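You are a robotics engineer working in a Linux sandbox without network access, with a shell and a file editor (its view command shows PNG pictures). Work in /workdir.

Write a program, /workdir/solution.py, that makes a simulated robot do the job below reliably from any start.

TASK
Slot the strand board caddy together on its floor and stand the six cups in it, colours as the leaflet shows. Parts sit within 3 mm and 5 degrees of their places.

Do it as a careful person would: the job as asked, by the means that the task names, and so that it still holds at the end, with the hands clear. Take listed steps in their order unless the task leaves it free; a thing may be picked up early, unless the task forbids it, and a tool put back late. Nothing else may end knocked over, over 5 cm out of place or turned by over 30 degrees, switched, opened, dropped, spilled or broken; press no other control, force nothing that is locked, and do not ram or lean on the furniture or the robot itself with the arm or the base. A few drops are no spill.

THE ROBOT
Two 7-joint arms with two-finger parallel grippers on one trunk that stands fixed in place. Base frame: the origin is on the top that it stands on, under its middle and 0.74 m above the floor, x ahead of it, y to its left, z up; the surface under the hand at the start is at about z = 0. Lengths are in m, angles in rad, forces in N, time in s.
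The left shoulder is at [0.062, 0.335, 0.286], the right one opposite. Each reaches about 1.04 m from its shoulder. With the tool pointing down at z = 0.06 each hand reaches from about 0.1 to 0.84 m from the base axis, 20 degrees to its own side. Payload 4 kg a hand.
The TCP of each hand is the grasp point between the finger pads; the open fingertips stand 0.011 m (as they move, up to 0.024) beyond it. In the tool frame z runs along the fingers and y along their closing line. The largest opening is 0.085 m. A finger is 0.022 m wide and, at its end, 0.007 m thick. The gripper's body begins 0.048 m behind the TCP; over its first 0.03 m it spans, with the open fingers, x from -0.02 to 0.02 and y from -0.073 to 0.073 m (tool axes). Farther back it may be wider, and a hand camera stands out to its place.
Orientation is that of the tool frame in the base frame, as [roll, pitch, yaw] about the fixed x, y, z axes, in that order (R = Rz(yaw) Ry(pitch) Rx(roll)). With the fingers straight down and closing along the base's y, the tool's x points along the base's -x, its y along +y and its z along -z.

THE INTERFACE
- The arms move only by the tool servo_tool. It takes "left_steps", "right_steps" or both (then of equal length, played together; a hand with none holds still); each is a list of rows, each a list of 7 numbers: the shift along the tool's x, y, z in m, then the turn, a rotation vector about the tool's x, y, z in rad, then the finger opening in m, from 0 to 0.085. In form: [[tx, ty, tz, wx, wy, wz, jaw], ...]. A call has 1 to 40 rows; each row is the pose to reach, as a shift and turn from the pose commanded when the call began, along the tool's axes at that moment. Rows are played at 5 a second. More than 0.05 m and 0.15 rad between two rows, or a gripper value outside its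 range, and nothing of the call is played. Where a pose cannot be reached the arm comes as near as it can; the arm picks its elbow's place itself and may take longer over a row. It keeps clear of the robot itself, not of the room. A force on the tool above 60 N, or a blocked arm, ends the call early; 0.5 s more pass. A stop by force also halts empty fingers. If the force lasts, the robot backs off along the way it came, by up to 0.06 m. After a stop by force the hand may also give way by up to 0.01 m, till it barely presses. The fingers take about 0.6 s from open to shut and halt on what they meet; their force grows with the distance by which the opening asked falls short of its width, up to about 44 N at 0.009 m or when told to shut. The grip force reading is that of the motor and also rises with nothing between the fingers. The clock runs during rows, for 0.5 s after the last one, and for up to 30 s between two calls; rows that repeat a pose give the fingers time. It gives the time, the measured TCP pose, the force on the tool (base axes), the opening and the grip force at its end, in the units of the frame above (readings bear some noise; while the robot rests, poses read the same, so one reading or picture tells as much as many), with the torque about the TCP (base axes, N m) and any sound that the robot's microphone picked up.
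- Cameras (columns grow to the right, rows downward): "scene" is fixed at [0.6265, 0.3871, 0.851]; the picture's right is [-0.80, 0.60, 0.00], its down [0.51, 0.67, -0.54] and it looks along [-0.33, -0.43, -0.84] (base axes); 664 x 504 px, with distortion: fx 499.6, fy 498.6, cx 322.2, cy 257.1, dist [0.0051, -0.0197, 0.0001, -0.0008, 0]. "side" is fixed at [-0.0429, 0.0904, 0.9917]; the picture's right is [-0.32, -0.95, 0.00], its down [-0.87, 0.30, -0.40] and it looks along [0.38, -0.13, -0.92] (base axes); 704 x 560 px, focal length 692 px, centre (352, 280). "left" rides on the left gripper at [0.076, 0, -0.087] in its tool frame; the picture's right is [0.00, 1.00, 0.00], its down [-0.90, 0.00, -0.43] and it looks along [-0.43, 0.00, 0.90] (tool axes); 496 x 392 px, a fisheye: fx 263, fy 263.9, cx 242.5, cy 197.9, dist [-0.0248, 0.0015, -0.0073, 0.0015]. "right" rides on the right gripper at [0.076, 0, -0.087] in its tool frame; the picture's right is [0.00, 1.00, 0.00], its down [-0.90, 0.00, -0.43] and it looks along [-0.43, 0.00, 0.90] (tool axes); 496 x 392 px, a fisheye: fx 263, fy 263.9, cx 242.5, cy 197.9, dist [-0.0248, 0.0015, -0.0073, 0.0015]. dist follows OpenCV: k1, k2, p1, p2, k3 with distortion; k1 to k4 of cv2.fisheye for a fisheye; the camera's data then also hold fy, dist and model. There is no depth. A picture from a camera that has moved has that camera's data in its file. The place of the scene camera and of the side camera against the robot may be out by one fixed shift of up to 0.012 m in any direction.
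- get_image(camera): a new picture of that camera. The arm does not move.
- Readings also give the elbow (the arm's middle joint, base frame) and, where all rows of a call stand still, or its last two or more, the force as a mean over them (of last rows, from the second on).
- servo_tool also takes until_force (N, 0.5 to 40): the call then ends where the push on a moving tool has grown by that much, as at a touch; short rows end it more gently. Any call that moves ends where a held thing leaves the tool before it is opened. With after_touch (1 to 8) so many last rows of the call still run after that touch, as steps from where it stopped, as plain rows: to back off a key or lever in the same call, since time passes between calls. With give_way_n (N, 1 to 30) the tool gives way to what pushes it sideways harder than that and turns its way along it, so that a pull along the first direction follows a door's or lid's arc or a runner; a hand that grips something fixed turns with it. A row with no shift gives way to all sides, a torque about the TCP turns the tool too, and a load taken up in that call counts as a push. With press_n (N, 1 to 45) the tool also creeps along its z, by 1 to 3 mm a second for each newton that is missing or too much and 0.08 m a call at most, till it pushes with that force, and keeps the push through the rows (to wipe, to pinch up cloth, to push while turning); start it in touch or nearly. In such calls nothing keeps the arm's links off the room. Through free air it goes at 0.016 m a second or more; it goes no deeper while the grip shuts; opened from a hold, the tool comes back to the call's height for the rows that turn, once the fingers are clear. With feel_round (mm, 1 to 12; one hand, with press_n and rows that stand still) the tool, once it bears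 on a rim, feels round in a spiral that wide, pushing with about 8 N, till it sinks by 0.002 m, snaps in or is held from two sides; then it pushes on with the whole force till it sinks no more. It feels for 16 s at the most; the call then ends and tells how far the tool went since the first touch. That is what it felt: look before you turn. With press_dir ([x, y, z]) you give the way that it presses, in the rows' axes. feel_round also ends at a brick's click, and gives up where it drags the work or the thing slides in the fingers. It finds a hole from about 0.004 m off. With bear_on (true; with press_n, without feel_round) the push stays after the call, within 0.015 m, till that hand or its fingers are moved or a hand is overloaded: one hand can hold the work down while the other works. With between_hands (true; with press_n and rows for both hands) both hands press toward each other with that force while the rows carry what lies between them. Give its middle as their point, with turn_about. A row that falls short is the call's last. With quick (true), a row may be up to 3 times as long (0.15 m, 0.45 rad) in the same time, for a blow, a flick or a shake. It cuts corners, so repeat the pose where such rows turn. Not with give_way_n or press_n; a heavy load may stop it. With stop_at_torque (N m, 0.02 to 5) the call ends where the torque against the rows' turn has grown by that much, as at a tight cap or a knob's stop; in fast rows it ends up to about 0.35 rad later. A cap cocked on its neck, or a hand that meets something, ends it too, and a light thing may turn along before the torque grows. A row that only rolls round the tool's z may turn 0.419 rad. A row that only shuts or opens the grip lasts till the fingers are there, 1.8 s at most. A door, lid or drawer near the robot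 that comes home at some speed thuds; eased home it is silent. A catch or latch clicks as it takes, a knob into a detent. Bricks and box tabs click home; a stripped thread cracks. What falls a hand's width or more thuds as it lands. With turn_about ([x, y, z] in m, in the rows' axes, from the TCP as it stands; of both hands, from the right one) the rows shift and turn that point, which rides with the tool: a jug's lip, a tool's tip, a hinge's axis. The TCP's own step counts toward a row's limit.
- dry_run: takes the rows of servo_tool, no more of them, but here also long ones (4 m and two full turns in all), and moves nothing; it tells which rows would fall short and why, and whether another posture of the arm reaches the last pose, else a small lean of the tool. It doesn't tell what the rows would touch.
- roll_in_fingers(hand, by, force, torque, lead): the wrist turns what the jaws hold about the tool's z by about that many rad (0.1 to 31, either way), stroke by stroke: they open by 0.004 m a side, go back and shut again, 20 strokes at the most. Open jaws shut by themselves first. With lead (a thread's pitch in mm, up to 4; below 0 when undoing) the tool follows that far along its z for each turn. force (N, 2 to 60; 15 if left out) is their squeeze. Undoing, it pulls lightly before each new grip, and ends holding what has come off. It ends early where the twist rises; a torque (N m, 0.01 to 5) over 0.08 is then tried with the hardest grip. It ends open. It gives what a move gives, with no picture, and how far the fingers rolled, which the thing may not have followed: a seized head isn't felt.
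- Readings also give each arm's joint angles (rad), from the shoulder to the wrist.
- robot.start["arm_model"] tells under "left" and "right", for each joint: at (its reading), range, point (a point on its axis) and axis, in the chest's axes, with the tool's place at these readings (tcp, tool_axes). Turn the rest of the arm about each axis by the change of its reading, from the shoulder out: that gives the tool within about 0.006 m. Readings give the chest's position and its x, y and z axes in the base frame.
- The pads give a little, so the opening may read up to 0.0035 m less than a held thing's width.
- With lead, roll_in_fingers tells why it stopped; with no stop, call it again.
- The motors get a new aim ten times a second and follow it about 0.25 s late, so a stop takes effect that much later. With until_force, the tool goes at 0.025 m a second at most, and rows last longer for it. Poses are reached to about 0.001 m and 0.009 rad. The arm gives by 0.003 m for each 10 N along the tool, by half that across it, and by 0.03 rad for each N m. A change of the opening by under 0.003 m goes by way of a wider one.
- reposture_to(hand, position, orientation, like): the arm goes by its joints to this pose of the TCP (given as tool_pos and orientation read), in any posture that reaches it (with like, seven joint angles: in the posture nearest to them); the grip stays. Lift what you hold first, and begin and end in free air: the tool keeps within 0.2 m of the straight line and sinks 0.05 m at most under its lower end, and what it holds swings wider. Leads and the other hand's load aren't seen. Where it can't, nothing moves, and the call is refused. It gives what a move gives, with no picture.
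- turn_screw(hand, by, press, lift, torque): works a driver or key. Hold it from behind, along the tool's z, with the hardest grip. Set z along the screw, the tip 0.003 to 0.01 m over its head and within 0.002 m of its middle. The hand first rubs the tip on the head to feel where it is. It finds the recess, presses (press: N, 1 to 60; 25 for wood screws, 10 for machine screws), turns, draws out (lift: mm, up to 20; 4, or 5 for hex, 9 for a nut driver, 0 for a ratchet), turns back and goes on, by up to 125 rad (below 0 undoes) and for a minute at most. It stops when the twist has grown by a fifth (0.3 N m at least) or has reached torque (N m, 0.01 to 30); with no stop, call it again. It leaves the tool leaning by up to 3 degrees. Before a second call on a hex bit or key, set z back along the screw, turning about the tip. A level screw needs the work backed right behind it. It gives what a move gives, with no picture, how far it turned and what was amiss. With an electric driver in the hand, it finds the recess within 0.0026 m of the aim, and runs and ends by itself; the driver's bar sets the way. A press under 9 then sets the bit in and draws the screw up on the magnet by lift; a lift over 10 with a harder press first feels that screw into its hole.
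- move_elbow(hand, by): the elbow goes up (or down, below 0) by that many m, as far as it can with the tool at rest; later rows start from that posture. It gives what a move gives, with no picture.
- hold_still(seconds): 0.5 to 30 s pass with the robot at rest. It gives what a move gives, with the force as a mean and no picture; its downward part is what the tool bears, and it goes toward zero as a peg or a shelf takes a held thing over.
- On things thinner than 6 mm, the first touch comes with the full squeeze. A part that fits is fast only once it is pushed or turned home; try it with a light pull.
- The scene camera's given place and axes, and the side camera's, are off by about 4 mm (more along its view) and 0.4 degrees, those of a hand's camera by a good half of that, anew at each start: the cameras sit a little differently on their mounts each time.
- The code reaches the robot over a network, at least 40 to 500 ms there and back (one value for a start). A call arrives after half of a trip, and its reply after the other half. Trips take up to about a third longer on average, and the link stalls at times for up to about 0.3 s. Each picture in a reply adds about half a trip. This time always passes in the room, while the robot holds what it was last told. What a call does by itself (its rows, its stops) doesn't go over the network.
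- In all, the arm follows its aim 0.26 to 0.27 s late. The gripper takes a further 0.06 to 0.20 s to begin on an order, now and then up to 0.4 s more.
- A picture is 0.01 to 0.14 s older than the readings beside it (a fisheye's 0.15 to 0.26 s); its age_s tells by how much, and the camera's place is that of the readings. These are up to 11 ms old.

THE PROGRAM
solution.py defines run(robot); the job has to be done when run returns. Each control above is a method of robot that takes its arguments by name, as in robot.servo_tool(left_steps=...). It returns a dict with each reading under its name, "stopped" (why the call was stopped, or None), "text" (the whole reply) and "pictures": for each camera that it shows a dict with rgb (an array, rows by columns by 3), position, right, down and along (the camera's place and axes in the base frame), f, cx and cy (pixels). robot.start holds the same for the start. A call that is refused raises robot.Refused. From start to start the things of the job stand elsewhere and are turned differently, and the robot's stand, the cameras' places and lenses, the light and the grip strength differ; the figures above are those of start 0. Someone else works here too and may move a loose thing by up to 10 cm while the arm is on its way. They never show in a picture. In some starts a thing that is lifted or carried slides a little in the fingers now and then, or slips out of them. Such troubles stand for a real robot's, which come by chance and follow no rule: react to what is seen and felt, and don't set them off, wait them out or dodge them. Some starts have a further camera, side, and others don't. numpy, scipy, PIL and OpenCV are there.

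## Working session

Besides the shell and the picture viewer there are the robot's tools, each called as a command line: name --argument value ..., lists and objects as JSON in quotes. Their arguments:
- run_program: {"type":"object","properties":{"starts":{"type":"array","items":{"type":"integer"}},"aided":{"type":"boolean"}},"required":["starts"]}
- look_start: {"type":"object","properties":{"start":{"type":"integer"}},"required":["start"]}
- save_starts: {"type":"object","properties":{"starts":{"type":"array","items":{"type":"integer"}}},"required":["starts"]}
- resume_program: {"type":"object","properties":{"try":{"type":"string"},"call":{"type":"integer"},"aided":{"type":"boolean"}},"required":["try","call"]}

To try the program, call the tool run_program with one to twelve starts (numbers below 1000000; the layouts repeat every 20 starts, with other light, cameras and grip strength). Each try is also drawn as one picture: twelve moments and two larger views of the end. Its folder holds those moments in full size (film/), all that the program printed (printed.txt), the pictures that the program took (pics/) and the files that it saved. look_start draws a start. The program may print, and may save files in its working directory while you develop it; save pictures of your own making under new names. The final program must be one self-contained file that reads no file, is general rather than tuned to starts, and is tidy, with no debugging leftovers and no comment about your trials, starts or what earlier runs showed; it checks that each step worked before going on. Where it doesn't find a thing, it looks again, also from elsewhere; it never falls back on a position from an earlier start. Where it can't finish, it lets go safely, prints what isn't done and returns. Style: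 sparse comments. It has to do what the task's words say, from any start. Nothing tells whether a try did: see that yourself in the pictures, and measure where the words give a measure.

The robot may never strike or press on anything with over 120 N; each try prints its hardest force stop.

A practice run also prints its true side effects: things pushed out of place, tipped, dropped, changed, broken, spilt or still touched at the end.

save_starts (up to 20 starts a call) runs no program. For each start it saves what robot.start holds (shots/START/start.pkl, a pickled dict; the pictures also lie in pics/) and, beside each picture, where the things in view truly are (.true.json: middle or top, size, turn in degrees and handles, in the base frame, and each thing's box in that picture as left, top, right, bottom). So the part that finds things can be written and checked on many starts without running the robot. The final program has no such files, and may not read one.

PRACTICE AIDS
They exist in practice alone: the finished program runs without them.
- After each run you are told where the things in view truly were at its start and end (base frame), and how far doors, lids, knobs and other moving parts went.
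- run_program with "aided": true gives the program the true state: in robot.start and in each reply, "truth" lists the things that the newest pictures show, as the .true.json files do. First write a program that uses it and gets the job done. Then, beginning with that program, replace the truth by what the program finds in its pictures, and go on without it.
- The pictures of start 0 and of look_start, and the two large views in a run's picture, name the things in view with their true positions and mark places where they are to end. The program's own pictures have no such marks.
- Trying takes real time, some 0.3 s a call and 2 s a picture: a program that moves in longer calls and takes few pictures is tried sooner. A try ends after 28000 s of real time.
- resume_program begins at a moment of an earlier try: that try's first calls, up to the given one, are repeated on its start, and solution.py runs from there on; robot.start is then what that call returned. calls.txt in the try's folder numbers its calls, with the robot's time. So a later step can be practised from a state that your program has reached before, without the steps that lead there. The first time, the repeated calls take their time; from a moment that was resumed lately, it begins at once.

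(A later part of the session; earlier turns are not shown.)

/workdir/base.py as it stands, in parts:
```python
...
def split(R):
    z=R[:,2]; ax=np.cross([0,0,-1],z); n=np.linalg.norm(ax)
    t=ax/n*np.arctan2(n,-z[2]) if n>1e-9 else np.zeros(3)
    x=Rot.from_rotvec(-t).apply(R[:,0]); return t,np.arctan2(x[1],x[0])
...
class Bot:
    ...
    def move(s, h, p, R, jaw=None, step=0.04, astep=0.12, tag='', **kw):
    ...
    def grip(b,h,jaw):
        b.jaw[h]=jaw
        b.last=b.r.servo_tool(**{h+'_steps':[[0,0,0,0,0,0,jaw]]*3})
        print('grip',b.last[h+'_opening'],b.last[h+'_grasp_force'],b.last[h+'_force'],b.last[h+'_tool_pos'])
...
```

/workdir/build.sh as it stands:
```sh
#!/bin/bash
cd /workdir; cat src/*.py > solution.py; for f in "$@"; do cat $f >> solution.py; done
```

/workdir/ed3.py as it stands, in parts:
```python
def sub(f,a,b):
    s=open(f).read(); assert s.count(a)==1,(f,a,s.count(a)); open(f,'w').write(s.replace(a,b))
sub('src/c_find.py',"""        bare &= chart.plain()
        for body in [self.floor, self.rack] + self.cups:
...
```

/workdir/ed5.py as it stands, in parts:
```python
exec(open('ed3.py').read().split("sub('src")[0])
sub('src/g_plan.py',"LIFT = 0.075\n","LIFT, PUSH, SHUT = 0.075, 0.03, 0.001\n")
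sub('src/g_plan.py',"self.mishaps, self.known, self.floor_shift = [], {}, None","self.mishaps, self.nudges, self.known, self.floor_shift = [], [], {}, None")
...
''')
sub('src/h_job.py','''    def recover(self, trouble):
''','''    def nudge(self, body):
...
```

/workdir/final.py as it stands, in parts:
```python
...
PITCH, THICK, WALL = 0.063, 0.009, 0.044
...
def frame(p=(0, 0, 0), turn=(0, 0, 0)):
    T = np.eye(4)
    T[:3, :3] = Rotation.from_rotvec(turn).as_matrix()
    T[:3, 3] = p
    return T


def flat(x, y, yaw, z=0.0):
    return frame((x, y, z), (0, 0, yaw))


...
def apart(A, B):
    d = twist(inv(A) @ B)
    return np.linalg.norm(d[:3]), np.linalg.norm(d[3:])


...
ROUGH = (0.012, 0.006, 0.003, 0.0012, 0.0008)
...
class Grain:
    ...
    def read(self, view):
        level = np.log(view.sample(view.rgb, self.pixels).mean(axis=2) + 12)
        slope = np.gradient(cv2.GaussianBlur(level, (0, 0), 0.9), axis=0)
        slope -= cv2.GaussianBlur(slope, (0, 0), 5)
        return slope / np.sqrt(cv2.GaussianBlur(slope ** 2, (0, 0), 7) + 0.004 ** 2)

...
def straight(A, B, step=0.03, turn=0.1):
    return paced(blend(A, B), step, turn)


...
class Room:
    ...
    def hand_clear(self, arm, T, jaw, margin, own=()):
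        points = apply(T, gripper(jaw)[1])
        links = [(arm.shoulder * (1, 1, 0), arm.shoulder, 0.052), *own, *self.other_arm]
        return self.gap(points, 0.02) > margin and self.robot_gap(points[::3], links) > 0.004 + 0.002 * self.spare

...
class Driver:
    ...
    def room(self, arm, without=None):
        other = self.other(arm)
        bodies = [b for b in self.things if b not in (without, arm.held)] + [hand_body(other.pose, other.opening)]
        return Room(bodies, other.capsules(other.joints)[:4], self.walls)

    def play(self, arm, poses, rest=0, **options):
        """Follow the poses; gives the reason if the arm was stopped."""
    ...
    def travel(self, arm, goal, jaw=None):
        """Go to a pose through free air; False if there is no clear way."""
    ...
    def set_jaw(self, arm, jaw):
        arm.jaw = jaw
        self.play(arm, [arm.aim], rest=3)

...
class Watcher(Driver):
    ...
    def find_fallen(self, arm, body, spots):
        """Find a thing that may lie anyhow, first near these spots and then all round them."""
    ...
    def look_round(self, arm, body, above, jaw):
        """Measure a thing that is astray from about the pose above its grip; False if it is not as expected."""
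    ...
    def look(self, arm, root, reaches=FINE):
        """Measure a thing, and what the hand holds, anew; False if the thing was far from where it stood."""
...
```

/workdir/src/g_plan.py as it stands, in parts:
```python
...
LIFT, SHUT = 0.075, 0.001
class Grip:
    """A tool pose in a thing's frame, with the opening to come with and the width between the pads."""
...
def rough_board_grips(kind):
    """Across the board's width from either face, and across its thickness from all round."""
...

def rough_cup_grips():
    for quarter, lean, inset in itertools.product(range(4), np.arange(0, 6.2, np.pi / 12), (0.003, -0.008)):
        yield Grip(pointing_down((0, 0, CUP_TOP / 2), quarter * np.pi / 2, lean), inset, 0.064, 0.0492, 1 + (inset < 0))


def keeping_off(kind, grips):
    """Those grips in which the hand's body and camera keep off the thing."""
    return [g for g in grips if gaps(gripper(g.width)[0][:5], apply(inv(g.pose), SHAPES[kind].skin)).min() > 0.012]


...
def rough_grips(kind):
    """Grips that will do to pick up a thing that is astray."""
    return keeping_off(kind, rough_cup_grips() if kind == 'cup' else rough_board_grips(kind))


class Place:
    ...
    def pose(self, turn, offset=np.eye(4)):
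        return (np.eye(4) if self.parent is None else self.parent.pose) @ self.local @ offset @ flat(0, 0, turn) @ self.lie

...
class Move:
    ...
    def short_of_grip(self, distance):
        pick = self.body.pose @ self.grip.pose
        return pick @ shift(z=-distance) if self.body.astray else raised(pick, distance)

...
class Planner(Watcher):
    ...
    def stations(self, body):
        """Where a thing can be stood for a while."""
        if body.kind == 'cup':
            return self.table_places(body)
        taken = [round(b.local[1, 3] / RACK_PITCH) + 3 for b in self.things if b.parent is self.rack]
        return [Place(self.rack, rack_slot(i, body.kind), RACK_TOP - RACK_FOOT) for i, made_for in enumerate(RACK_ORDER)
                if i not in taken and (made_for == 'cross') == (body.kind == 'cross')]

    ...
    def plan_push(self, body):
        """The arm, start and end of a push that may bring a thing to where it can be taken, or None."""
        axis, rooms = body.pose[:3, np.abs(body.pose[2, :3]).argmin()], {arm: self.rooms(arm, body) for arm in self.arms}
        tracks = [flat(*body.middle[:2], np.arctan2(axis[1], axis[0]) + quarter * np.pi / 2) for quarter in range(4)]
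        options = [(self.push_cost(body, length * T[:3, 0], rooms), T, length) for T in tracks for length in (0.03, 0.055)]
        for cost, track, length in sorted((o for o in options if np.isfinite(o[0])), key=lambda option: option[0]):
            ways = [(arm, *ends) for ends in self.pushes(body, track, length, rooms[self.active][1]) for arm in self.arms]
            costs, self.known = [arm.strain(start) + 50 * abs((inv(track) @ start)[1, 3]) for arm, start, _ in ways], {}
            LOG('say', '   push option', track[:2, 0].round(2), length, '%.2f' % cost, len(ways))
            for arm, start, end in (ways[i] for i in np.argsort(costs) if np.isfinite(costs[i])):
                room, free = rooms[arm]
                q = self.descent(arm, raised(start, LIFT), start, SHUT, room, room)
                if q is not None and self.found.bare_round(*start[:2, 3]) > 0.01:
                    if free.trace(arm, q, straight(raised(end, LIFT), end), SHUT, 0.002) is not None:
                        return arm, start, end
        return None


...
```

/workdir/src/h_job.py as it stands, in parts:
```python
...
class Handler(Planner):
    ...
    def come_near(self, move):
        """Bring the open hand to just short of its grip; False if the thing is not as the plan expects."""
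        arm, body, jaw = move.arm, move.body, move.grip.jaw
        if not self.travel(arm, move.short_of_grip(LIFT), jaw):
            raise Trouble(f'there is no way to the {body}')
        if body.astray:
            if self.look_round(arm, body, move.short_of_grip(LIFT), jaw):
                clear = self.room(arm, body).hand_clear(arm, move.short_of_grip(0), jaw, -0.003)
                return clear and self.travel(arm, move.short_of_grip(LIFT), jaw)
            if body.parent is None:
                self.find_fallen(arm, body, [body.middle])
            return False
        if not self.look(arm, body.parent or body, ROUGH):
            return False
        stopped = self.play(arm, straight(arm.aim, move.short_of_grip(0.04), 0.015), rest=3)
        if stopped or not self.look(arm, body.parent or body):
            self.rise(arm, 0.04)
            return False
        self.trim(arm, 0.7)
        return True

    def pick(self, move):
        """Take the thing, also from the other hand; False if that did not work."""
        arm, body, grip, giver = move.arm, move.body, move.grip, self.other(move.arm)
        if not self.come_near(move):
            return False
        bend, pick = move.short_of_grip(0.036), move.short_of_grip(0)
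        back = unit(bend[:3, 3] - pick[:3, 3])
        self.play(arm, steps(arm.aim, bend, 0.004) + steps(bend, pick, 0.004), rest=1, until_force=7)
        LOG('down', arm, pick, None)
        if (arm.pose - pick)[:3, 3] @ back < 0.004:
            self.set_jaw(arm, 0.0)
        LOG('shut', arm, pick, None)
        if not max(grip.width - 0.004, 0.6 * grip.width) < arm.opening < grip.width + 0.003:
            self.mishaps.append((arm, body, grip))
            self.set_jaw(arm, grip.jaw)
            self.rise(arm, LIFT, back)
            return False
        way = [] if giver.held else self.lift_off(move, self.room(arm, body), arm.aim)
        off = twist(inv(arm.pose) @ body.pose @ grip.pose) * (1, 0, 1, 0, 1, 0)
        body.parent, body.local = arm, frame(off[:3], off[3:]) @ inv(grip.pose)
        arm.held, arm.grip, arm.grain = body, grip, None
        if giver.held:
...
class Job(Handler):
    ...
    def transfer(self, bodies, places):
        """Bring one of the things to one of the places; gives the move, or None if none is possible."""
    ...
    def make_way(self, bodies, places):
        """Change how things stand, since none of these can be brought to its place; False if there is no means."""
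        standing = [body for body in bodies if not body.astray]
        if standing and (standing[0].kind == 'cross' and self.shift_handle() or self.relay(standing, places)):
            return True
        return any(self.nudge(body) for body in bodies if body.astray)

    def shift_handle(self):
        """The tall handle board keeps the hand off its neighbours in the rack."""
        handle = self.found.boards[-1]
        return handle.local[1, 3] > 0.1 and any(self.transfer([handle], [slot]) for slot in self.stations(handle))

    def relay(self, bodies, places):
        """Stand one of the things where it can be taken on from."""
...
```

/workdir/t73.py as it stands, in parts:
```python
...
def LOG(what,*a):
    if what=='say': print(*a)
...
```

```bash
cd /workdir && cat > ed8.py <<'E'
exec(open('ed3.py').read().split("sub('src")[0])
sub('src/g_plan.py','''def rough_cup_grips():''','''def leg_grips():
    """On a cross board's outer leg, with one fingertip in the notch beside it."""
    for end, face, flip, lean in itertools.product((-1, 1), (0, np.pi), (-1, 1), (0, 0.4, 0.55, 0.7)):
        corner = flat(0, 0, face) @ frame((end * 0.07475, THICK / 2, WALL / 2), (np.pi / 2 + lean, 0, 0))
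        yield Grip(corner @ flat(0, -0.0125, flip * np.pi / 2), 0.0065 + 0.002 * lean, 0.0163, 0.0135, 2.5 + lean)


def rough_cup_grips():''')
sub('src/g_plan.py','''    return keeping_off(kind, rough_cup_grips() if kind == 'cup' else rough_board_grips(kind))
''','''    grips = rough_cup_grips() if kind == 'cup' else rough_board_grips(kind)
    return keeping_off(kind, [*grips, *leg_grips()] if kind == 'cross' else grips)
''')
sub('src/g_plan.py','''        for cost, track, length in sorted((o for o''','''        for _, track, length in sorted((o for o''')
sub('src/g_plan.py',''' length, '%.2f' % cost, len(ways))''',''' length, '%.2f' % _, len(ways))''')
sub('src/h_job.py','''        if (arm.pose - pick)[:3, 3] @ back < 0.004:
            self.set_jaw(arm, 0.0)
        LOG('shut', arm, pick, None)
        if not max(grip.width - 0.004, 0.6 * grip.width) < arm.opening < grip.width + 0.003:
''','''        if there := (arm.pose - pick)[:3, 3] @ back < 0.004:
            self.set_jaw(arm, 0.0)
        LOG('shut', arm, pick, None)
        if not (there and max(grip.width - 0.004, 0.6 * grip.width) < arm.opening < grip.width + 0.003):
''')
sub('src/h_job.py','''        if body.astray:
            if self.look_round(arm, body, move.short_of_grip(LIFT), jaw):
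                clear = self.room(arm, body).hand_clear(arm, move.short_of_grip(0), jaw, -0.003)
                return clear and self.travel(arm, move.short_of_grip(LIFT), jaw)
            if body.parent is None:
                self.find_fallen(arm, body, [body.middle])
            return False
        if not self.look(arm, body.parent or body, ROUGH):
            return False
        stopped = self.play(arm, straight(arm.aim, move.short_of_grip(0.04), 0.015), rest=3)
        if stopped or not self.look(arm, body.parent or body):
''','''        if not (self.look_at_stray(move) if body.astray else self.look(arm, body.parent or body, ROUGH)):
            return False
        stopped = self.play(arm, straight(arm.aim, move.short_of_grip(0.04), 0.015), rest=3)
        if stopped or not (body.astray or self.look(arm, body.parent or body)):
''')
sub('src/h_job.py','''    def pick(self, move):''','''    def look_at_stray(self, move):
        arm, body, jaw = move.arm, move.body, move.grip.jaw
        if self.look_round(arm, body, move.short_of_grip(LIFT), jaw):
            clear = self.room(arm, body).hand_clear(arm, move.short_of_grip(0), jaw, -0.003)
            return clear and self.travel(arm, move.short_of_grip(LIFT), jaw)
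        if body.parent is None:
            self.find_fallen(arm, body, [body.middle])
        return False

    def pick(self, move):''')
sub('src/h_job.py','''        if standing and (standing[0].kind == 'cross' and self.shift_handle() or self.relay(standing, places)):
''','''        if bodies[0].kind in ('side', 'cross') and self.shift_handle(bodies) or standing and self.relay(standing, places):
''')
sub('src/h_job.py','''    def shift_handle(self):
        """The tall handle board keeps the hand off its neighbours in the rack."""
        handle = self.found.boards[-1]
        return handle.local[1, 3] > 0.1 and any(self.transfer([handle], [slot]) for slot in self.stations(handle))
''','''    def shift_handle(self, boards):
        """The tall handle board keeps the hand off its neighbours in the rack."""
        def distance(pose):
            return min(apart(pose, board.pose)[0] for board in boards)
        handle = self.found.boards[-1]
        slots = [slot for slot in self.stations(handle) if distance(slot.pose(0)) > distance(handle.pose) + 0.02]
        return distance(handle.pose) < 0.1 and any(self.transfer([handle], [slot]) for slot in slots)
''')
E
python ed8.py && python strip.py && export OMP_NUM_THREADS=1 && (timeout 500 python t73.py 043_start282:0 043_start302:1 038_start276:1 > o1.txt 2>&1 & timeout 500 python t73.py 043_start283:0 043_start283:1 042_start296:1 042_start282:0 > o2.txt 2>&1; wait); cat o1.txt o2.txt | cut -c1-200
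```

```text
unused ['run']
2407 lines; longer than 130: 0 longest 124
043_start282:0 cross board [316. 172.  34.] [0.79 0.05 0.61]
  retrieval right w14 at [ 75. -11.  11.] lean 0.26/0.39 -> [460.   0. 320.] + left w9 at [ 0. -0. 29.] lean 0.91/0.00 -> floor 6s
043_start302:1 cross board [219. 161.  36.] [-0.81 -0.03  0.59]
  retrieval left w14 at [75. 11. 11.] lean 0.24/0.39 -> [380. 100. 300.] + right w9 at [ 0. -0. 29.] lean 0.94/0.00 -> floor 5s
038_start276:1 cross board [324. 191.  34.] [ 0.77 -0.19  0.61]
  retrieval right w14 at [-75.  11.  11.] lean 0.25/0.39 -> [ 380. -100.  300.] + left w9 at [ 0. -0. 29.] lean 0.92/0.00 -> floor 9s
043_start283:0 cross board [300.  86.  34.] [ 0.76 -0.21  0.61]
  retrieval right w14 at [-75.  11.  11.] lean 0.26/0.39 -> [ 380. -100.  300.] + left w9 at [ 0. -0. 29.] lean 0.91/0.00 -> floor 7s
043_start283:1 cross board [300.  86.  34.] [ 0.76 -0.21  0.61]
  retrieval right w14 at [-75.  11.  11.] lean 0.26/0.39 -> [ 380. -100.  300.] + left w9 at [ 0. -0. 29.] lean 0.91/0.00 -> floor 8s
042_start296:1 cross board [257. 206.  26.] [-0.97  0.26  0.  ]
  retrieval right w14 at [75.  7.  9.] lean 0.00/0.79 -> [460.   0. 320.] + left w9 at [ 0.  0. 29.] lean 1.57/0.00 -> floor 8s
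042_start282:0 cross board [299. 171.  27.] [-1.   -0.05  0.01]
  retrieval right w14 at [-75.  11.  11.] lean 0.39/0.39 -> [ 380. -100.  300.] + left w9 at [ 0. -0. 29.] lean 1.56/0.00 -> floor 5s
```

```bash
cd /workdir && ./build.sh dev_tail.py x11.py
```

```text
(no output)
```

run_program --starts '[282,283,302,307]'

```text
start 282: the program ran to its end; ended at 865 s after 359 calls; force stops 0; side effects: none; picture: runs/045_start282/film.png
truly, at the start (base frame, m): caddy floor middle [0.315, -0.15, 0.006], turned -90.0 degrees; caddy side middle [0.159, 0.162, 0.034], turned -87.0 degrees; caddy side middle [0.267, 0.168, 0.034], turned -87.0 degrees; cross board middle [0.195, 0.164, 0.028], turned -87.0 degrees; cross board middle [0.231, 0.166, 0.028], turned -87.0 degrees; cross board middle [0.303, 0.17, 0.028], turned -87.0 degrees; cross board middle [0.339, 0.173, 0.028], turned -87.0 degrees; handle board middle [0.375, 0.175, 0.066], turned -87.0 degrees; red parts cup middle [0.171, -0.203, 0.031], turned -60.0 degrees; red parts cup middle [0.254, -0.382, 0.031], turned -91.0 degrees; yellow parts cup middle [0.404, -0.523, 0.031], turned 57.0 degrees; yellow parts cup middle [0.267, -0.463, 0.031], turned -77.0 degrees; blue parts cup middle [0.444, -0.218, 0.031], turned 93.0 degrees; blue parts cup middle [0.457, -0.371, 0.031], turned -22.0 degrees; spacer sleeve middle [0.335, -0.565, 0.011], turned -90.0 degrees; spacer sleeve middle [0.28, -0.565, 0.011], turned -90.0 degrees
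truly, at the end (base frame, m): caddy floor middle [0.315, -0.155, 0.006], turned -90.0 degrees; caddy side middle [0.251, -0.154, 0.029], turned -90.0 degrees; caddy side middle [0.377, -0.155, 0.029], turned -90.0 degrees; cross board middle [0.314, -0.186, 0.034], turned 180.0 degrees; cross board middle [0.315, -0.123, 0.034], turned 0.0 degrees; cross board middle [0.315, -0.06, 0.034], turned 180.0 degrees; cross board middle [0.314, -0.249, 0.034], turned 180.0 degrees; handle board middle [0.315, -0.154, 0.072], turned -90.0 degrees; red parts cup middle [0.171, -0.203, 0.031], turned -60.0 degrees; red parts cup middle [0.254, -0.382, 0.031], turned -91.0 degrees; yellow parts cup middle [0.404, -0.523, 0.031], turned 57.0 degrees; yellow parts cup middle [0.267, -0.463, 0.031], turned -77.0 degrees; blue parts cup middle [0.444, -0.218, 0.031], turned 93.0 degrees; blue parts cup middle [0.457, -0.371, 0.031], turned -22.0 degrees; caddy leaflet middle [0.598, -0.088, 0.133], turned -92.0 degrees; slotted board holder middle [0.291, 0.169, 0.011], turned -87.0 degrees
The caddy is together and the six cups stand in it.

start 283: the program ran to its end; ended at 844 s after 325 calls; force stops 0; side effects: none; picture: runs/045_start283/film.png
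truly, at the start (base frame, m): caddy floor middle [0.415, -0.224, 0.006], turned -17.0 degrees; caddy side middle [0.148, 0.127, 0.034], turned -106.0 degrees; caddy side middle [0.252, 0.098, 0.034], turned -106.0 degrees; cross board middle [0.183, 0.117, 0.028], turned -106.0 degrees; cross board middle [0.217, 0.107, 0.028], turned -106.0 degrees; cross board middle [0.287, 0.088, 0.028], turned -106.0 degrees; cross board middle [0.321, 0.078, 0.028], turned -106.0 degrees; handle board middle [0.356, 0.068, 0.066], turned -106.0 degrees; red parts cup middle [0.209, -0.11, 0.031], turned 138.0 degrees; red parts cup middle [0.231, -0.394, 0.031], turned 144.0 degrees; yellow parts cup middle [0.352, -0.423, 0.031], turned 17.0 degrees; yellow parts cup middle [0.284, -0.517, 0.031], turned -168.0 degrees; blue parts cup middle [0.466, -0.387, 0.031], turned 89.0 degrees; blue parts cup middle [0.376, -0.538, 0.031], turned 132.0 degrees; caddy leaflet middle [0.672, -0.236, 0.133], turned -88.0 degrees; spacer sleeve middle [0.385, -0.615, 0.011], turned -90.0 degrees
truly, at the end (base frame, m): caddy floor middle [0.419, -0.222, 0.006], turned -16.0 degrees; caddy side middle [0.401, -0.282, 0.029], turned 164.0 degrees; caddy side middle [0.436, -0.161, 0.029], turned -16.0 degrees; cross board middle [0.449, -0.231, 0.034], turned -106.0 degrees; cross board middle [0.389, -0.213, 0.034], turned -106.0 degrees; cross board middle [0.328, -0.195, 0.034], turned -106.0 degrees; cross board middle [0.51, -0.248, 0.034], turned -106.0 degrees; handle board middle [0.419, -0.222, 0.072], turned 164.0 degrees; red parts cup middle [0.209, -0.11, 0.031], turned 138.0 degrees; red parts cup middle [0.231, -0.394, 0.031], turned 144.0 degrees; yellow parts cup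 middle [0.352, -0.423, 0.031], turned 17.0 degrees; yellow parts cup middle [0.284, -0.517, 0.031], turned -168.0 degrees; blue parts cup middle [0.466, -0.387, 0.031], turned 89.0 degrees; blue parts cup middle [0.376, -0.538, 0.031], turned 132.0 degrees; caddy leaflet middle [0.672, -0.236, 0.133], turned -88.0 degrees
The caddy is together and the six cups stand in it.

start 302: the program ran to its end; ended at 1084 s after 442 calls; force stops 0; side effects: none; picture: runs/045_start302/film.png
truly, at the start (base frame, m): caddy floor middle [0.315, -0.15, 0.006], turned -90.0 degrees; caddy side middle [0.159, 0.162, 0.034], turned -87.0 degrees; caddy side middle [0.267, 0.168, 0.034], turned -87.0 degrees; cross board middle [0.195, 0.164, 0.028], turned -87.0 degrees; cross board middle [0.231, 0.166, 0.028], turned -87.0 degrees; cross board middle [0.303, 0.17, 0.028], turned -87.0 degrees; cross board middle [0.339, 0.173, 0.028], turned -87.0 degrees; handle board middle [0.375, 0.175, 0.066], turned -87.0 degrees; red parts cup middle [0.171, -0.203, 0.031], turned -60.0 degrees; red parts cup middle [0.254, -0.382, 0.031], turned -91.0 degrees; yellow parts cup middle [0.404, -0.523, 0.031], turned 57.0 degrees; yellow parts cup middle [0.267, -0.463, 0.031], turned -77.0 degrees; blue parts cup middle [0.444, -0.218, 0.031], turned 93.0 degrees; blue parts cup middle [0.457, -0.371, 0.031], turned -22.0 degrees; caddy leaflet middle [0.598, -0.088, 0.133], turned -92.0 degrees; slotted board holder middle [0.267, 0.168, 0.011], turned -87.0 degrees
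truly, at the end (base frame, m): caddy floor middle [0.314, -0.155, 0.006], turned -90.0 degrees; caddy side middle [0.251, -0.155, 0.029], turned -90.0 degrees; caddy side middle [0.377, -0.154, 0.029], turned -90.0 degrees; cross board middle [0.196, 0.164, 0.028], turned -87.0 degrees; cross board middle [0.232, 0.166, 0.028], turned -87.0 degrees; cross board middle [0.12, -0.06, 0.005], turned -135.0 degrees; cross board middle [0.34, 0.173, 0.028], turned -87.0 degrees; handle board middle [0.375, 0.175, 0.066], turned -87.0 degrees; red parts cup middle [0.171, -0.203, 0.031], turned -60.0 degrees; red parts cup middle [0.254, -0.382, 0.031], turned -91.0 degrees; yellow parts cup middle [0.404, -0.523, 0.031], turned 57.0 degrees; yellow parts cup middle [0.267, -0.463, 0.031], turned -77.0 degrees; blue parts cup middle [0.444, -0.218, 0.031], turned 93.0 degrees; blue parts cup middle [0.457, -0.371, 0.031], turned -22.0 degrees; caddy leaflet middle [0.598, -0.088, 0.133], turned -92.0 degrees
Stopped: the left hand cannot take the cross board over.
Not in place: cross board, cross board, cross board, cross board, handle board.

start 307: the program ran to its end; ended at 354 s after 131 calls; force stops 0; side effects: none; picture: runs/045_start307/film.png
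truly, at the start (base frame, m): caddy floor middle [0.327, -0.161, 0.006], turned -20.0 degrees; caddy side middle [0.271, 0.106, 0.034], turned -82.0 degrees; caddy side middle [0.378, 0.122, 0.034], turned -82.0 degrees; cross board middle [0.307, 0.111, 0.028], turned -82.0 degrees; cross board middle [0.342, 0.116, 0.028], turned -82.0 degrees; cross board middle [0.414, 0.127, 0.028], turned -82.0 degrees; cross board middle [0.449, 0.132, 0.028], turned -82.0 degrees; handle board middle [0.485, 0.137, 0.066], turned -82.0 degrees; red parts cup middle [0.196, -0.375, 0.031], turned -28.0 degrees; red parts cup middle [0.359, -0.428, 0.031], turned 18.0 degrees; yellow parts cup middle [0.413, -0.338, 0.031], turned -149.0 degrees; yellow parts cup middle [0.381, -0.525, 0.031], turned -61.0 degrees; blue parts cup middle [0.515, -0.358, 0.031], turned 172.0 degrees; blue parts cup middle [0.08, -0.49, 0.031], turned 159.0 degrees; slotted board holder middle [0.378, 0.122, 0.011], turned -82.0 degrees; spacer sleeve middle [0.385, -0.615, 0.011], turned -90.0 degrees
truly, at the end (base frame, m): caddy floor middle [0.32, -0.18, 0.006], turned -27.0 degrees; caddy side middle [0.349, -0.124, 0.029], turned -27.0 degrees; caddy side middle [0.289, -0.146, 0.017], turned -29.0 degrees; cross board middle [0.307, 0.111, 0.028], turned -82.0 degrees; cross board middle [0.342, 0.116, 0.028], turned -82.0 degrees; cross board middle [0.413, 0.127, 0.028], turned -82.0 degrees; cross board middle [0.449, 0.132, 0.028], turned -82.0 degrees; handle board middle [0.485, 0.137, 0.066], turned -82.0 degrees; red parts cup middle [0.196, -0.375, 0.031], turned -28.0 degrees; red parts cup middle [0.359, -0.428, 0.031], turned 18.0 degrees; yellow parts cup middle [0.413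, -0.338, 0.031], turned -149.0 degrees; yellow parts cup middle [0.381, -0.525, 0.031], turned -61.0 degrees; blue parts cup middle [0.515, -0.358, 0.031], turned 172.0 degrees; blue parts cup middle [0.08, -0.49, 0.031], turned 159.0 degrees; slotted board holder middle [0.378, 0.122, 0.011], turned -82.0 degrees
Stopped: there is no room to set the side board down.
Not in place: side board, cross board, cross board, cross board, cross board, handle board.
```

```bash
cd /workdir && for s in 282 283; do echo "--- $s"; grep -n "NOTE\|TROUBLE\|w 0.0135\|shut.*op 1[1-7]" runs/045_start$s/log.txt | cut -c1-160 | tail -22; done; echo --- 302;  grep -n "NOTE\|TROUBLE\| == \|shut" runs/045_start302/log.txt | cut -c1-150 | sed -n 8,40p
```

```text
--- 282
44:199 NOTE dropped cross board slot 4 side 1 tilt 0.09 h 56 off -2
45:200 NOTE recover the cross board slipped out of the left hand
58:227 NOTE found cross board 1.56 [320. 170.  41.] [ 0.73 -0.    0.69] spot [306. 171.  30.]
59:227 == right cross board [ -74.8   24.9   17.1 1497.4 1497.4 -992.7] to [  387.8  -113.5   284.4   271.2 -1012.1 -2443.5] w 0.0135
63:274 shut err [-1.7  0.3 -0.5 -0.3 -6.2  3.6] aim [-0.  0. -0.] F [-0.1 -0.6 -0.8] M [-0.03 -0.05 -0.01] op 13.9 
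66:305 NOTE pivoted 0.0 [ -2.3  -0.   -0.4  11.3 -37.5 -18.8]
87:375 NOTE dropped cross board slot 2 side -1 tilt 0.12 h 51 off 3
88:377 NOTE recover the cross board slipped out of the left hand
101:403 NOTE found cross board 1.65 [207. 164.  43.] [-0.52 -0.03  0.86] spot [229. 165.  30.]
102:403 == right cross board [   74.8    25.2    20.   1601.7 -1601.7   896.8] to [  387.8  -113.5   284.4   271.2 -1012.1 -2443.5] w 0.0135
106:453 shut err [ 0.1 -0.6 -0.1 -0.1  0.9  1.1] aim [-0.  0. -0.] F [ 0.1 -0.7  0.5] M [-0.04 -0.01  0.  ] op 13.6 
109:474 NOTE pivoted 0.0 [-0.7 -0.4 -0.4  5.5 -3.6 -2. ]
146:606 NOTE recover the handle board slipped out of the right hand
159:630 NOTE found handle board 1.68 [375. 175.  66.] [0. 0. 1.] spot [375. 175.  30.]
180:699 NOTE recover the cross board slipped out of the right hand
192:725 NOTE found cross board 1.60 [363. 172.  28.] [-0.  0.  1.] spot [362. 176.  30.]
--- 283
13:130 NOTE dropped side board slot 3 side -1 tilt 0.19 h 55 off 2
14:132 NOTE recover the side board slipped out of the left hand
28:160 NOTE found side board 1.54 [237. 101.  41.] [-0.61  0.17  0.77] spot [246.  99.  30.]
49:266 NOTE nudge [-0.27 -0.96  0.  ] [-11. -36.  -0.] [-0.5  0.1  0.4]
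63:300 NOTE found side board 1.50 [228.  73.  39.] [-0.68  0.19  0.7 ] spot [237. 101.  30.]
71:376 NOTE pivoted 0.0 [-0.9  0.4  0.8  4.4 55.5 -2.5]
91:444 NOTE dropped cross board slot 4 side 1 tilt 0.18 h 47 off 1
92:445 NOTE recover the cross board slipped out of the right hand
105:472 NOTE found cross board 1.66 [293.  90.  44.] [ 0.01 -0.    1.  ] spot [295.  86.  30.]
113:538 NOTE pivoted 0.0 [ 0.4 -0.2 -0.3 -8.  -0.   3.7]
--- 302
46:195 NOTE dropped cross board slot 4 side 1 tilt 0.25 h 39 off 3
47:196 NOTE recover the cross board slipped out of the left hand
59:222 NOTE found cross board 1.52 [281. 170.  26.] [-0.99  0.14 -0.  ] spot [318. 172.  30.]
60:222 == right cross board [  -47.     18.8    22.      0.   2221.4 -2221.4] to [  467.8   -13.5   304.4   271.2 -1012.1 -2443.5] w 0.044
61:222 == left cross board [   2.1    0.    45.8 3130.3   -0.  -266.7] to [313.3 -60.3  12.    0.    0.    7.2] w 0.009
64:266 shut err [-0.3  0.2 -0.2  5.7 -2.1 -4.7] aim [ 0.  0. -0.] F [-0.5 -0.  -0.3] M [ 0.04  0.06 -0.06] op 44.2 
71:300 NOTE recover the left hand cannot take the cross board over
73:332 == right cross board [  -47.     18.8    22.      0.   2221.4 -2221.4] to [  467.8   -13.5   304.4   271.2 -1012.1 -2443.5] w 0.044
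74:332 == left cross board [   2.1    0.    45.8 3130.3   -0.  -266.7] to [313.3 -60.3  12.    0.    0.    7.2] w 0.009
77:358 shut err [-0.1  0.2  0.6 -8.1  0.3 -0.3] aim [ 0.  0. -0.] F [ 0.1 -0.2  0.1] M [ 0.04  0.01 -0.04] op 43.9 
83:393 NOTE recover the left hand cannot take the cross board over
85:425 == right cross board [  -47.     18.8    22.      0.   2221.4 -2221.4] to [  467.8   -13.5   304.4   271.2 -1012.1 -2443.5] w 0.044
86:425 == left cross board [   2.1    0.    45.8 3130.3   -0.  -266.7] to [313.3 -60.3  12.    0.    0.    7.2] w 0.009
89:450 shut err [-0.2 -0.1 -0.2 -1.1  1.4  0.1] aim [ 0. -0. -0.] F [ 0.1  0.9 -1.2] M [-0.04 -0.24 -0.03] op 43.8 
95:488 NOTE recover the left hand cannot take the cross board over
97:522 == right cross board [  -47.     18.8    22.      0.   2221.4 -2221.4] to [  467.8   -13.5   304.4   271.2 -1012.1 -2443.5] w 0.044
98:522 == left cross board [   2.1    0.    45.8 3130.3   -0.  -266.7] to [313.3 -60.3  12.    0.    0.    7.2] w 0.009
101:548 shut err [-1.2 -0.7 -1.2  3.2 -4.6  4.5] aim [ 0.  0. -0.] F [-0.1  0.1 -0.1] M [-0.    0.04 -0.01] op 44.1 
107:583 NOTE recover the left hand cannot take the cross board over
109:615 == right cross board [  -47.     18.8    22.      0.   2221.4 -2221.4] to [  467.8   -13.5   304.4   271.2 -1012.1 -2443.5] w 0.044
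110:615 == left cross board [   2.1    0.    45.8 3130.3   -0.  -266.7] to [313.3 -60.3  12.    0.    0.    7.2] w 0.009
113:642 shut err [ 0.3 -0.4 -0.6 -0.   0.6  0.6] aim [ 0. -0.  0.] F [ 0.4 -0.4 -0.3] M [ 0.01  0.01 -0.  ] op 44.0 
119:677 NOTE recover the left hand cannot take the cross board over
121:709 == right cross board [  -47.     18.8    22.      0.   2221.4 -2221.4] to [  467.8   -13.5   304.4   271.2 -1012.1 -2443.5] w 0.044
122:709 == left cross board [   2.1    0.    45.8 3130.3   -0.  -266.7] to [313.3 -60.3  12.    0.    0.    7.2] w 0.009
125:736 shut err [-0.3 -0.9 -1.   3.3 -3.  -0.1] aim [0. 0. 0.] F [-0.1  0.1  0.1] M [-0.01  0.01  0.02] op 43.7 
131:771 NOTE recover the left hand cannot take the cross board over
133:802 == right cross board [  -47.     18.8    22.      0.   2221.4 -2221.4] to [  467.8   -13.5   304.4   271.2 -1012.1 -2443.5] w 0.044
134:802 == left cross board [   2.1    0.    45.8 3130.3   -0.  -266.7] to [313.3 -60.3  12.    0.    0.    7.2] w 0.009
137:828 shut err [-0.7 -0.   0.4 -0.4  1.3  1. ] aim [ 0.  0. -0.] F [-0.7  0.1  0.1] M [-0.02  0.06 -0.01] op 43.8 
143:864 NOTE recover the left hand cannot take the cross board over
145:895 == right cross board [  -47.     18.8    22.      0.   2221.4 -2221.4] to [  467.8   -13.5   304.4   271.2 -1012.1 -2443.5] w 0.044
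146:895 == left cross board [   2.1    0.    45.8 3130.3   -0.  -266.7] to [313.3 -60.3  12.    0.    0.    7.2] w 0.009
```

```bash
cd /workdir && tail -48 runs/045_start307/log.txt | cut -c1-170
```

```text
   keep#19 fallen
   keep#20 fallen
   keep#21 fallen
   keep#22 fallen
   keep#23 fallen
   keep#24 fallen
207 look#25 floor [-3.4 -6.6  0.   0.   0.  47.3] sd [0.4  0.34 0.   0.   0.   4.45] ag 0.11 34
207 refind floor [   0.9  -20.5    0.     0.     0.  -134.3] 1.8508677685950412
207 look#26 rack [-0.6  0.5  0.   0.   0.  -1. ] sd [0.19 0.08 0.   0.   0.   1.34] ag 0.88 152
207 look#27 yellow cup [0.1 6.3 0.  0.  0.  4.9] sd [ 0.21  0.31  0.    0.    0.   11.23] ag 0.76 112
207    guess 2139 ag 0.99 276 share 0.62 [ 306.3 -173.8   15.6  499.8 1939.  1941.3] [ 0.4  1.1  0.  46.8 29.8 -7.2]
207    guess 1559 ag 0.99 276 share 0.62 [ 306.3 -173.8   15.6  499.7 1938.4 1941.8] [ -0.2  -1.6   1.5 112.1  14.9  -7.2]
207    guess 645 ag 0.99 276 share 0.62 [ 306.3 -173.8   15.6  499.9 1939.3 1941.1] [ 5.3  4.   4.3  3.6 27.1 -1.9]
207    guess -60 ag 0.33 36 share 0.20 [ 315.7 -155.    29.7  718.4 2669.3  837.1] [  3.3   1.   -4.3 117.5 -87.6 -43. ]
207 NOTE found side board 1.62 [ 314. -159.   16.] [0.48 0.88 0.  ] spot [353. -77.  30.]
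207    push option [-0.48 -0.88] 0.03 -3.01 0
207    push option [-0.88  0.48] 0.03 -2.62 24
252 NOTE nudge [-0.88  0.48  0.  ] [-33.  18.   0.] [ 0.4 -0.1  0.3]
   keep#28 fallen
   keep#29 fallen
   keep#30 fallen
   keep#31 fallen
   keep#32 fallen
   keep#33 fallen
280 look#34 floor [0.4 0.2 0.  0.  0.  2.7] sd [0.09 0.06 0.   0.   0.   0.7 ] ag 0.95 379
280 look#35 rack [-0.7  0.1  0.   0.   0.   1.2] sd [0.15 0.1  0.   0.   0.   1.55] ag 0.63 92
280 look#36 red cup [-0.6  5.1  0.   0.   0.  17.6] sd [ 0.37  0.49  0.    0.    0.   21.  ] ag 1.00 87
280 look#37 red cup [-3.7  5.3  0.   0.   0.  -1.2] sd [ 0.17  0.29  0.    0.    0.   11.81] ag 1.00 146
280 look#38 yellow cup [ 1.5 -2.   0.   0.   0.  27.2] sd [0.13 0.22 0.   0.   0.   9.47] ag 1.00 146
280 look#39 blue cup [  -2.5    4.3    0.     0.     0.  -161. ] sd [ 0.21  0.25  0.    0.    0.   15.17] ag 1.00 126
280    guess 2016 ag 0.98 507 share 0.46 [ 281.5 -159.7   16.3  502.5 1939.3 1943.1] [-0.6  0.6 -1.  81.4  4.6  2.7]
280    guess 1744 ag 0.98 507 share 0.46 [ 281.5 -159.7   16.3  502.5 1939.4 1943. ] [-0.9 -3.1  0.1 86.6 18.8  5.5]
280    guess 552 ag 0.22 84 share 0.16 [ 295.9 -214.4    8.3  538.  1619.  2005.4] [  -3.1   -2.7    4.3 -209.7   38.4   -8.1]
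280    guess 32 ag 0.24 60 share 0.17 [ 294.6 -137.1   32.1  791.7 2741.1  736.4] [  6.2  -1.6  -8.8 213.1 -91.1  44.9]
280 NOTE found side board 1.44 [ 289. -145.   16.] [0.48 0.88 0.  ] spot [ 314. -159.   30.]
280 == left side board [  106.     11.8    22.      0.   2221.4 -2221.4] to [374.2 -89.9 288.3 767.  205.5 496.2] w 0.044
280 == right side board [   0.     0.    33.3 3141.6    0.     0. ] to [ 271.2  107.    17.     0.     0.  1718.1] w 0.009
320 look#42 side board [  0.4  -0.1  -0.3 -12.3  -2.5  -6.5] sd [ 0.16  1.05  0.29 10.31  3.1   9.87] ag 0.99 234
327 down err [ 0.5 -0.1 -0.2  4.5 -0.2 -4.3] aim [0. 0. 0.] F [-0.2  0.7  0.2] M [-0.01  0.04  0.02] op 55.2 
329 shut err [ 0.5 -0.1 -0.2  4.5 -0.2 -4.3] aim [0. 0. 0.] F [-0.8 -0.7  0.4] M [ 0.01 -0.05  0.01] op 44.1 
332 lifted err [ 0.3  1.1  0.7  4.5 -2.2 -4.2] aim [0. 0. 0.] F [ 0.2 -0.6  0.4] M [ 0.02 -0.07 -0.03] op 44.1 
332 NOTE recover there is no way to hand the side board over
335 TROUBLE there is no room to set the side board down None
CHECKPOINT tNone t 334.7
   keep#43 end
   keep#44 end
   keep#45 end
354 MEM 299 (-1, -1)
```

```bash
cd /workdir && sed -n 62,72p runs/045_start302/log.txt | cut -c1-170; echo; sed -n 18,42p runs/045_start307/log.txt | cut -c1-170; grep -n "cache" src/*.py; sed -n 100,245p src/d_motion.py | cut -c1-150
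```

```text
257 look#35 cross board [ 0.2  0.2  0.4 -1.9  2.6  4.6] sd [0.1  0.23 0.04 6.54 0.78 1.75] ag 0.94 620
264 down err [-0.7  0.3  0.6  5.7  1.9 -6.7] aim [ 0.  0. -0.] F [-0.  -0.3  0. ] M [ 0.01 -0.   -0.01] op 55.2 
266 shut err [-0.3  0.2 -0.2  5.7 -2.1 -4.7] aim [ 0.  0. -0.] F [-0.5 -0.  -0.3] M [ 0.04  0.06 -0.06] op 44.2 
269 lifted err [ 1.1 -0.1 -0.8  5.7 -2.1 -4.7] aim [0. 0. 0.] F [ 0.9 -0.8 -0.5] M [ 0.01  0.03 -0.01] op 44.2 
289 look#38 cross board [-1.9  1.  -0.4  8.7 -2.6 -1.8] sd [ 1.34  0.69  1.74 13.26 25.93 12.5 ] ag 0.96 26
289 look#41 cross board [ -2.4  -2.9  -0.8  13.8   3.6 -92.3] sd [ 1.4   0.71  1.56 12.92 16.18 11.99] ag 0.96 27
289 look#44 cross board [  0.8   3.    0.6 -13.2  20.2  18.4] sd [ 1.16  1.17  2.08 24.79 29.49 23.89] ag 0.74 26
300 look#47 cross board [-2.2  0.8 -1.3 -4.  -0.7  0.8] sd [ 1.43  0.66  1.58 11.77 14.9  10.85] ag 0.96 27
300 look#50 cross board [ -1.7  -2.4  -0.5  19.6  -4.  -67.8] sd [ 1.7   1.01  1.75 19.2  17.14 22.51] ag 0.85 23
300 NOTE recover the left hand cannot take the cross board over
324    cup h -0.1 [ 0.  -0.8  1.3]

145    home h -1.9 [-1.   0.5  5.1] [-0.06 -0.22 -0.04]
150 look#14 floor [-0.2  0.3  0.   0.   0.  -1.4] sd [0.08 0.06 0.   0.   0.   0.73] ag 1.00 243
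150 look#15 floor [-0.  -0.   0.   0.   0.   0.7] sd [0.09 0.06 0.   0.   0.   0.88] ag 1.00 243
 side board [ 0.4  0.1  0.5 -0.7 -5.2 -1.4] sd [ 0.25  0.39  0.93  8.29 14.4   3.87] ag 1.00 34
150    seat side board [ 0.4 -0.   0.5] at [ 347.1 -100.4   29. ] off 0.7 turn 0.3 ag 1.00 like 1.00 1.00
150 == left side board [   0.     0.    33.3 3141.6    0.     0. ] to [ 305.  -219.3   12.     0.     0.  -337.9] w 0.009
155 look#16 rack [ 0.2 -0.2  0.   0.   0.   0.4] sd [0.06 0.03 0.   0.   0.   0.44] ag 0.98 161
158 look#17 rack [-0.  -0.2  0.   0.   0.   0.2] sd [0.05 0.03 0.   0.   0.   0.46] ag 0.99 155
162 down err [-0.3  0.6  1.2  0.6  0.   0.3] aim [ 0.  0. -0.] F [ 0.2 -1.3  0.2] M [ 0.   -0.   -0.01] op 22.1 
164 shut err [-0.2  0.4  1.1  0.6  0.   0.3] aim [ 0.  0. -0.] F [ 0.3 -0.8 -0.4] M [ 0.03 -0.01 -0.01] op 8.9 
164 look#18 side board [ 0.2 -0.3  0.  -0.  -0.   0.1] sd [0.39 0.09 0.   0.   0.   1.27] ag 0.97 64
168 lifted err [ 0.5 -0.4 -0.2  0.6  0.   0.3] aim [0. 0. 0.] F [-0.1  0.3  0.3] M [-0.03 -0.03 -0.01] op 8.9 
173 NOTE dropped side board slot 3 side -1 tilt 0.16 h 47 off -0
178 STOP stopped in row 13 (left hand): the held thing left the tool; the commanded pose is now the measured one op 0.0 [ 330.3 -147.6  124.5]
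178 NOTE recover the side board slipped out of the left hand
   keep#19 fallen
   keep#20 fallen
   keep#21 fallen
   keep#22 fallen
   keep#23 fallen
   keep#24 fallen
207 look#25 floor [-3.4 -6.6  0.   0.   0.  47.3] sd [0.4  0.34 0.   0.   0.   4.45] ag 0.11 34
207 refind floor [   0.9  -20.5    0.     0.     0.  -134.3] 1.8508677685950412
207 look#26 rack [-0.6  0.5  0.   0.   0.  -1. ] sd [0.19 0.08 0.   0.   0.   1.34] ag 0.88 152
207 look#27 yellow cup [0.1 6.3 0.  0.  0.  4.9] sd [ 0.21  0.31  0.    0.    0.   11.23] ag 0.76 112
        """Poses round the shoulder, with the tool turning the way that the wrist allows, maybe upright at half way."""
        a, b = self.polar(start), self.polar(goal)
        a[3] = self.sign * q[6] + wrap(a[3] - self.sign * q[6])
        out = np.r_[4 * bulge, 0, 0, 0, -2 * upright * (a + b)[4:]]
        return paced(lambda f: self.from_polar(*(a + f * (b - a) + f * (1 - f) * out)), step, turn)

    def reach(self, q, poses):
        for T in poses:
            q = None if q is None else self.follow(q, T)
        return q

    def strain(self, T):
        """A rough cost of a tool pose; infinite where it is out of reach."""
        radius, bearing, _, yaw, *lean = self.polar(T)
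        span = np.linalg.norm(apply(T, (0, 0, -HAND_LENGTH)) - self.shoulder)
        if not 0.256 < span < 0.715 or radius < 0.12 or abs(yaw) > 2.85 or abs(bearing) > 2.2 or T[2, 2] > 0.1:
            return np.inf
        other_column = np.linalg.norm(apply(T, gripper(0.04)[1][::4])[:, :2] - self.shoulder[:2] * (1, -1), axis=1).min()
        excess = np.maximum(0, [(0.31 - span) / 0.05, (span - 0.64) / 0.07, (abs(yaw) - 2.0) / 0.7, np.hypot(*lean) - 0.3,
                                (0.076 - other_column) / 0.007])
        return excess @ excess


def raised(T, dz):
    return shift(z=dz) @ T


def blend(A, B):
    turn = twist(inv(A) @ B)
    return lambda f: A @ frame(f * turn[:3], f * turn[3:])


def paced(way, step, turn):
    """Poses along way(0..1), at most step and turn apart, eased in and out."""
    marks = np.linspace(0, 1, 13)
    poses = [way(f) for f in marks]
    strides = np.array([apart(a, b) for a, b in zip(poses, poses[1:])])
    effort = np.r_[0, np.cumsum(np.maximum(strides[:, 0] / step, strides[:, 1] / turn))]
    if effort[-1] < 1e-3:
        return []
    for n in itertools.count(1):
        pace = np.minimum(1, np.minimum(np.arange(1, n + 1), np.arange(n, 0, -1)) / 2.5)
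        if pace.sum() >= effort[-1]:
            return [way(f) for f in np.interp(np.cumsum(pace) / pace.sum(), effort / effort[-1], marks)]


def straight(A, B, step=0.03, turn=0.1):
    return paced(blend(A, B), step, turn)


def segment_gap(points, a, b):
    a, along = np.asarray(a, float), np.subtract(b, a)
    t = np.clip((points - a) @ along / (along @ along), 0, 1)
    return np.linalg.norm(points - a - t[:, None] * along, axis=1)


class Room:
    """What one arm must keep clear of. Plans are made with room to spare."""

    def __init__(self, bodies, capsules, walls, spare=False):
        self.spare = spare
        self.bodies = [(placed_planes(b.shape.planes, b.pose), apply(b.pose, b.shape.corners)) for b in bodies]
        self.bodies = [(planes, c.min(axis=0), c.max(axis=0)) for planes, c in self.bodies]
        self.capsules, self.walls = POLE + capsules, walls
        self.other_arm = [(a, b, radius + 0.007) for a, b, radius in capsules]

    def gap(self, points, within):
        best = min(points[:, 2].min() + 0.002, (self.walls - points[:, :2]).min())
        for planes, low, high in self.bodies:
            near = points[np.all((points > low - within) & (points < high + within), axis=1)]
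            if len(near):
                best = min(best, gaps(planes, near).min())
        return best

    def robot_gap(self, points, own):
        return min(segment_gap(points, a, b).min() - r for a, b, r in self.capsules + own)

    def hand_clear(self, arm, T, jaw, margin, own=()):
        points = apply(T, gripper(jaw)[1])
        links = [(arm.shoulder * (1, 1, 0), arm.shoulder, 0.052), *own, *self.other_arm]
        return self.gap(points, 0.02) > margin and self.robot_gap(points[::3], links) > 0.004 + 0.002 * self.spare

    def clear(self, arm, q, T, jaw, margin, load=None, sag=0.0):
        if not arm.in_range(q, 0.06 * self.spare):
            return False
        links, extra = arm.capsules(q), 0.006 * self.spare
        for i, (a, b, radius) in enumerate(links[1:4]):
            points, own = np.linspace(a, b, 12), links[:1] if i == 2 else []
            if min(self.gap(points, 0.08), self.robot_gap(points, own) - 0.01) < radius + 0.008 + extra:
                return False
        if not self.hand_clear(arm, T, jaw, margin, links[1:2]):
            return False
        if load is not None:
            points = apply(T, load)
            points = np.vstack([points, points - (0, 0, sag)]) if sag else points
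            return self.gap(points, 0.02) > margin and self.robot_gap(points, links[:2]) > 0.015
        return True

    def trace(self, arm, q, poses, jaw, margin, load=None, sag=0.0):
        """The joints at the end of these poses, or None if one is out of reach or not clear."""
        for T in poses:
            q = arm.follow(q, T)
            if q is None or not self.clear(arm, q, T, jaw, margin, load, sag):
                return None
        return q

    def ridge(self, poses, points, margin):
        """The poses, each raised no more than it takes for these points of the tool to pass over things."""
        def need(T):
            hull = np.vstack([apply(T, points), apply(T, points) - (0, 0, SAG)])
            return next((rise for rise in np.arange(0, 0.2, 0.02) if self.gap(hull + (0, 0, rise), 0.02) > margin), 0.2)
        rows = np.arange(len(poses))
        ramps = np.array([need(T) for T in poses]) - 0.017 * np.maximum(0, np.abs(rows[:, None] - rows) - 1)
        rises = np.convolve(np.pad(ramps.max(axis=1), 1, 'edge'), np.ones(3) / 3, 'valid')
        return [raised(T, rise) for T, rise in zip(poses, rises)]

    def crossings(self, arm, q, start, goal, jaw, load, margin):
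        """Ways across to try; a load is carried as low as it can be."""
        pace = (0.04, 0.13) if load is None else (0.03, 0.11)
        lowest = max(start[2, 3], goal[2, 3]) if max(start[2, 3], goal[2, 3]) < 0.25 else min(start[2, 3], goal[2, 3])
        styles = [(0, False)] + [(0, True)] * int(max(start[2, 2], goal[2, 2]) > -0.97) + [(0.1, False), (-0.1, False)]
        for bulge, upright in styles:
            if load is not None:
                points = np.vstack([gripper(jaw)[1], load])
                ends = [goal] + [shift(0.012 * np.cos(a), 0.012 * np.sin(a)) @ goal for a in np.arange(8) * np.pi / 4]
                end = max(ends, key=lambda T: min(margin + 0.001, self.gap(apply(T, points), 0.02)))
                yield self.ridge([start] + arm.sweep(q, start, end, bulge, *pace, upright), points, margin)
            for rise in (0, 0.03, 0.06, 0.1, 0.15, 0.22):
                over = [raised(T, max(0, lowest + rise - T[2, 3])) for T in (start, goal)]
                yield over[:1] + arm.sweep(q, *over, bulge, *pace, upright)

    def route(self, arm, q, start, goal, jaw, load=None):
        """The lowest clear way up, across and down: its poses and the joints at its end, or None."""
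        step, spare = 0.04 if load is None else 0.03, 0.002 * self.spare
        end = arm.reach(q, arm.sweep(q, start, goal, 0, 0.08, 0.3))
        if end is not None and not self.clear(arm, end, goal, jaw, 0.001, load):
            return None
        for across in self.crossings(arm, q, start, goal, jaw, load, 0.013 + spare):
            legs = [(straight(start, across[0], step), -0.002, 0), (across[1:], 0.013 + spare, SAG),
                    (straight(across[-1], goal, step), 0.001 + spare, 0)]
            end = q
            for poses, margin, sag in legs:
                end = None if end is None else self.trace(arm, end, poses, jaw, margin, load, sag)
            if end is not None:
                return [T for leg in legs for T in leg[0]], end
        return None
```

```bash
cd /workdir && ls -la ck | tail -4; python -c "
import cv2,numpy as np
a=[cv2.resize(cv2.imread('runs/045_start302/fit%03d.jpg'%n),(620,490)) for n in (36,37)]
b=[cv2.resize(cv2.imread('runs/045_start307/fit%03d.jpg'%n),(620,490)) for n in (43,45)]
cv2.imwrite('v/a.png',np.vstack([np.hstack(a),np.hstack(b)]))"; tail -22 runs/045_start307/calls.txt | tr '\n' ';'; sed -n 1,99p src/d_motion.py | grep -n "def \|class " 
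```

```text
-rw-r--r--  1 agent agent 6754974 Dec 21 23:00 t6.pkl
-rw-r--r--  1 agent agent  586390 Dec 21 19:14 t7.pkl
-rw-r--r--  1 agent agent 6822393 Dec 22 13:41 tNone.pkl
-rw-r--r--  1 agent agent    5562 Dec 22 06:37 way279.pkl
110 303.3 s servo_tool;111 307.3 s servo_tool;112 311.9 s servo_tool;113 314.1 s servo_tool;114 314.4 s get_image;115 316.9 s servo_tool;116 317.1 s get_image;117 319.5 s servo_tool;118 319.7 s get_image;119 321.8 s servo_tool;120 324.0 s servo_tool;121 327.1 s servo_tool;122 328.9 s servo_tool;123 332.3 s servo_tool;124 334.7 s servo_tool;125 337.3 s get_image;126 337.7 s get_image;127 338.1 s get_image;128 346.9 s servo_tool;129 348.8 s servo_tool;130 352.9 s servo_tool;131 354.3 s servo_tool;10:class Arm:
11:    def __init__(self, name, start):
28:    def update(self, reply):
29:        def get(key):
35:    def forward(self, q):
45:    def jacobian(T, points, axes):
48:    def in_range(self, q, spare=0.0):
52:    def follow(self, q, goal):
63:    def elbow(self, q):
66:    def elbow_up(self, q):
78:    def capsules(self, q):
84:    def polar(self, T):
93:    def from_polar(self, radius, bearing, z, yaw, *lean):
99:    def sweep(self, q, start, goal, bulge=0.0, step=0.04, turn=0.13, upright=False):
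```

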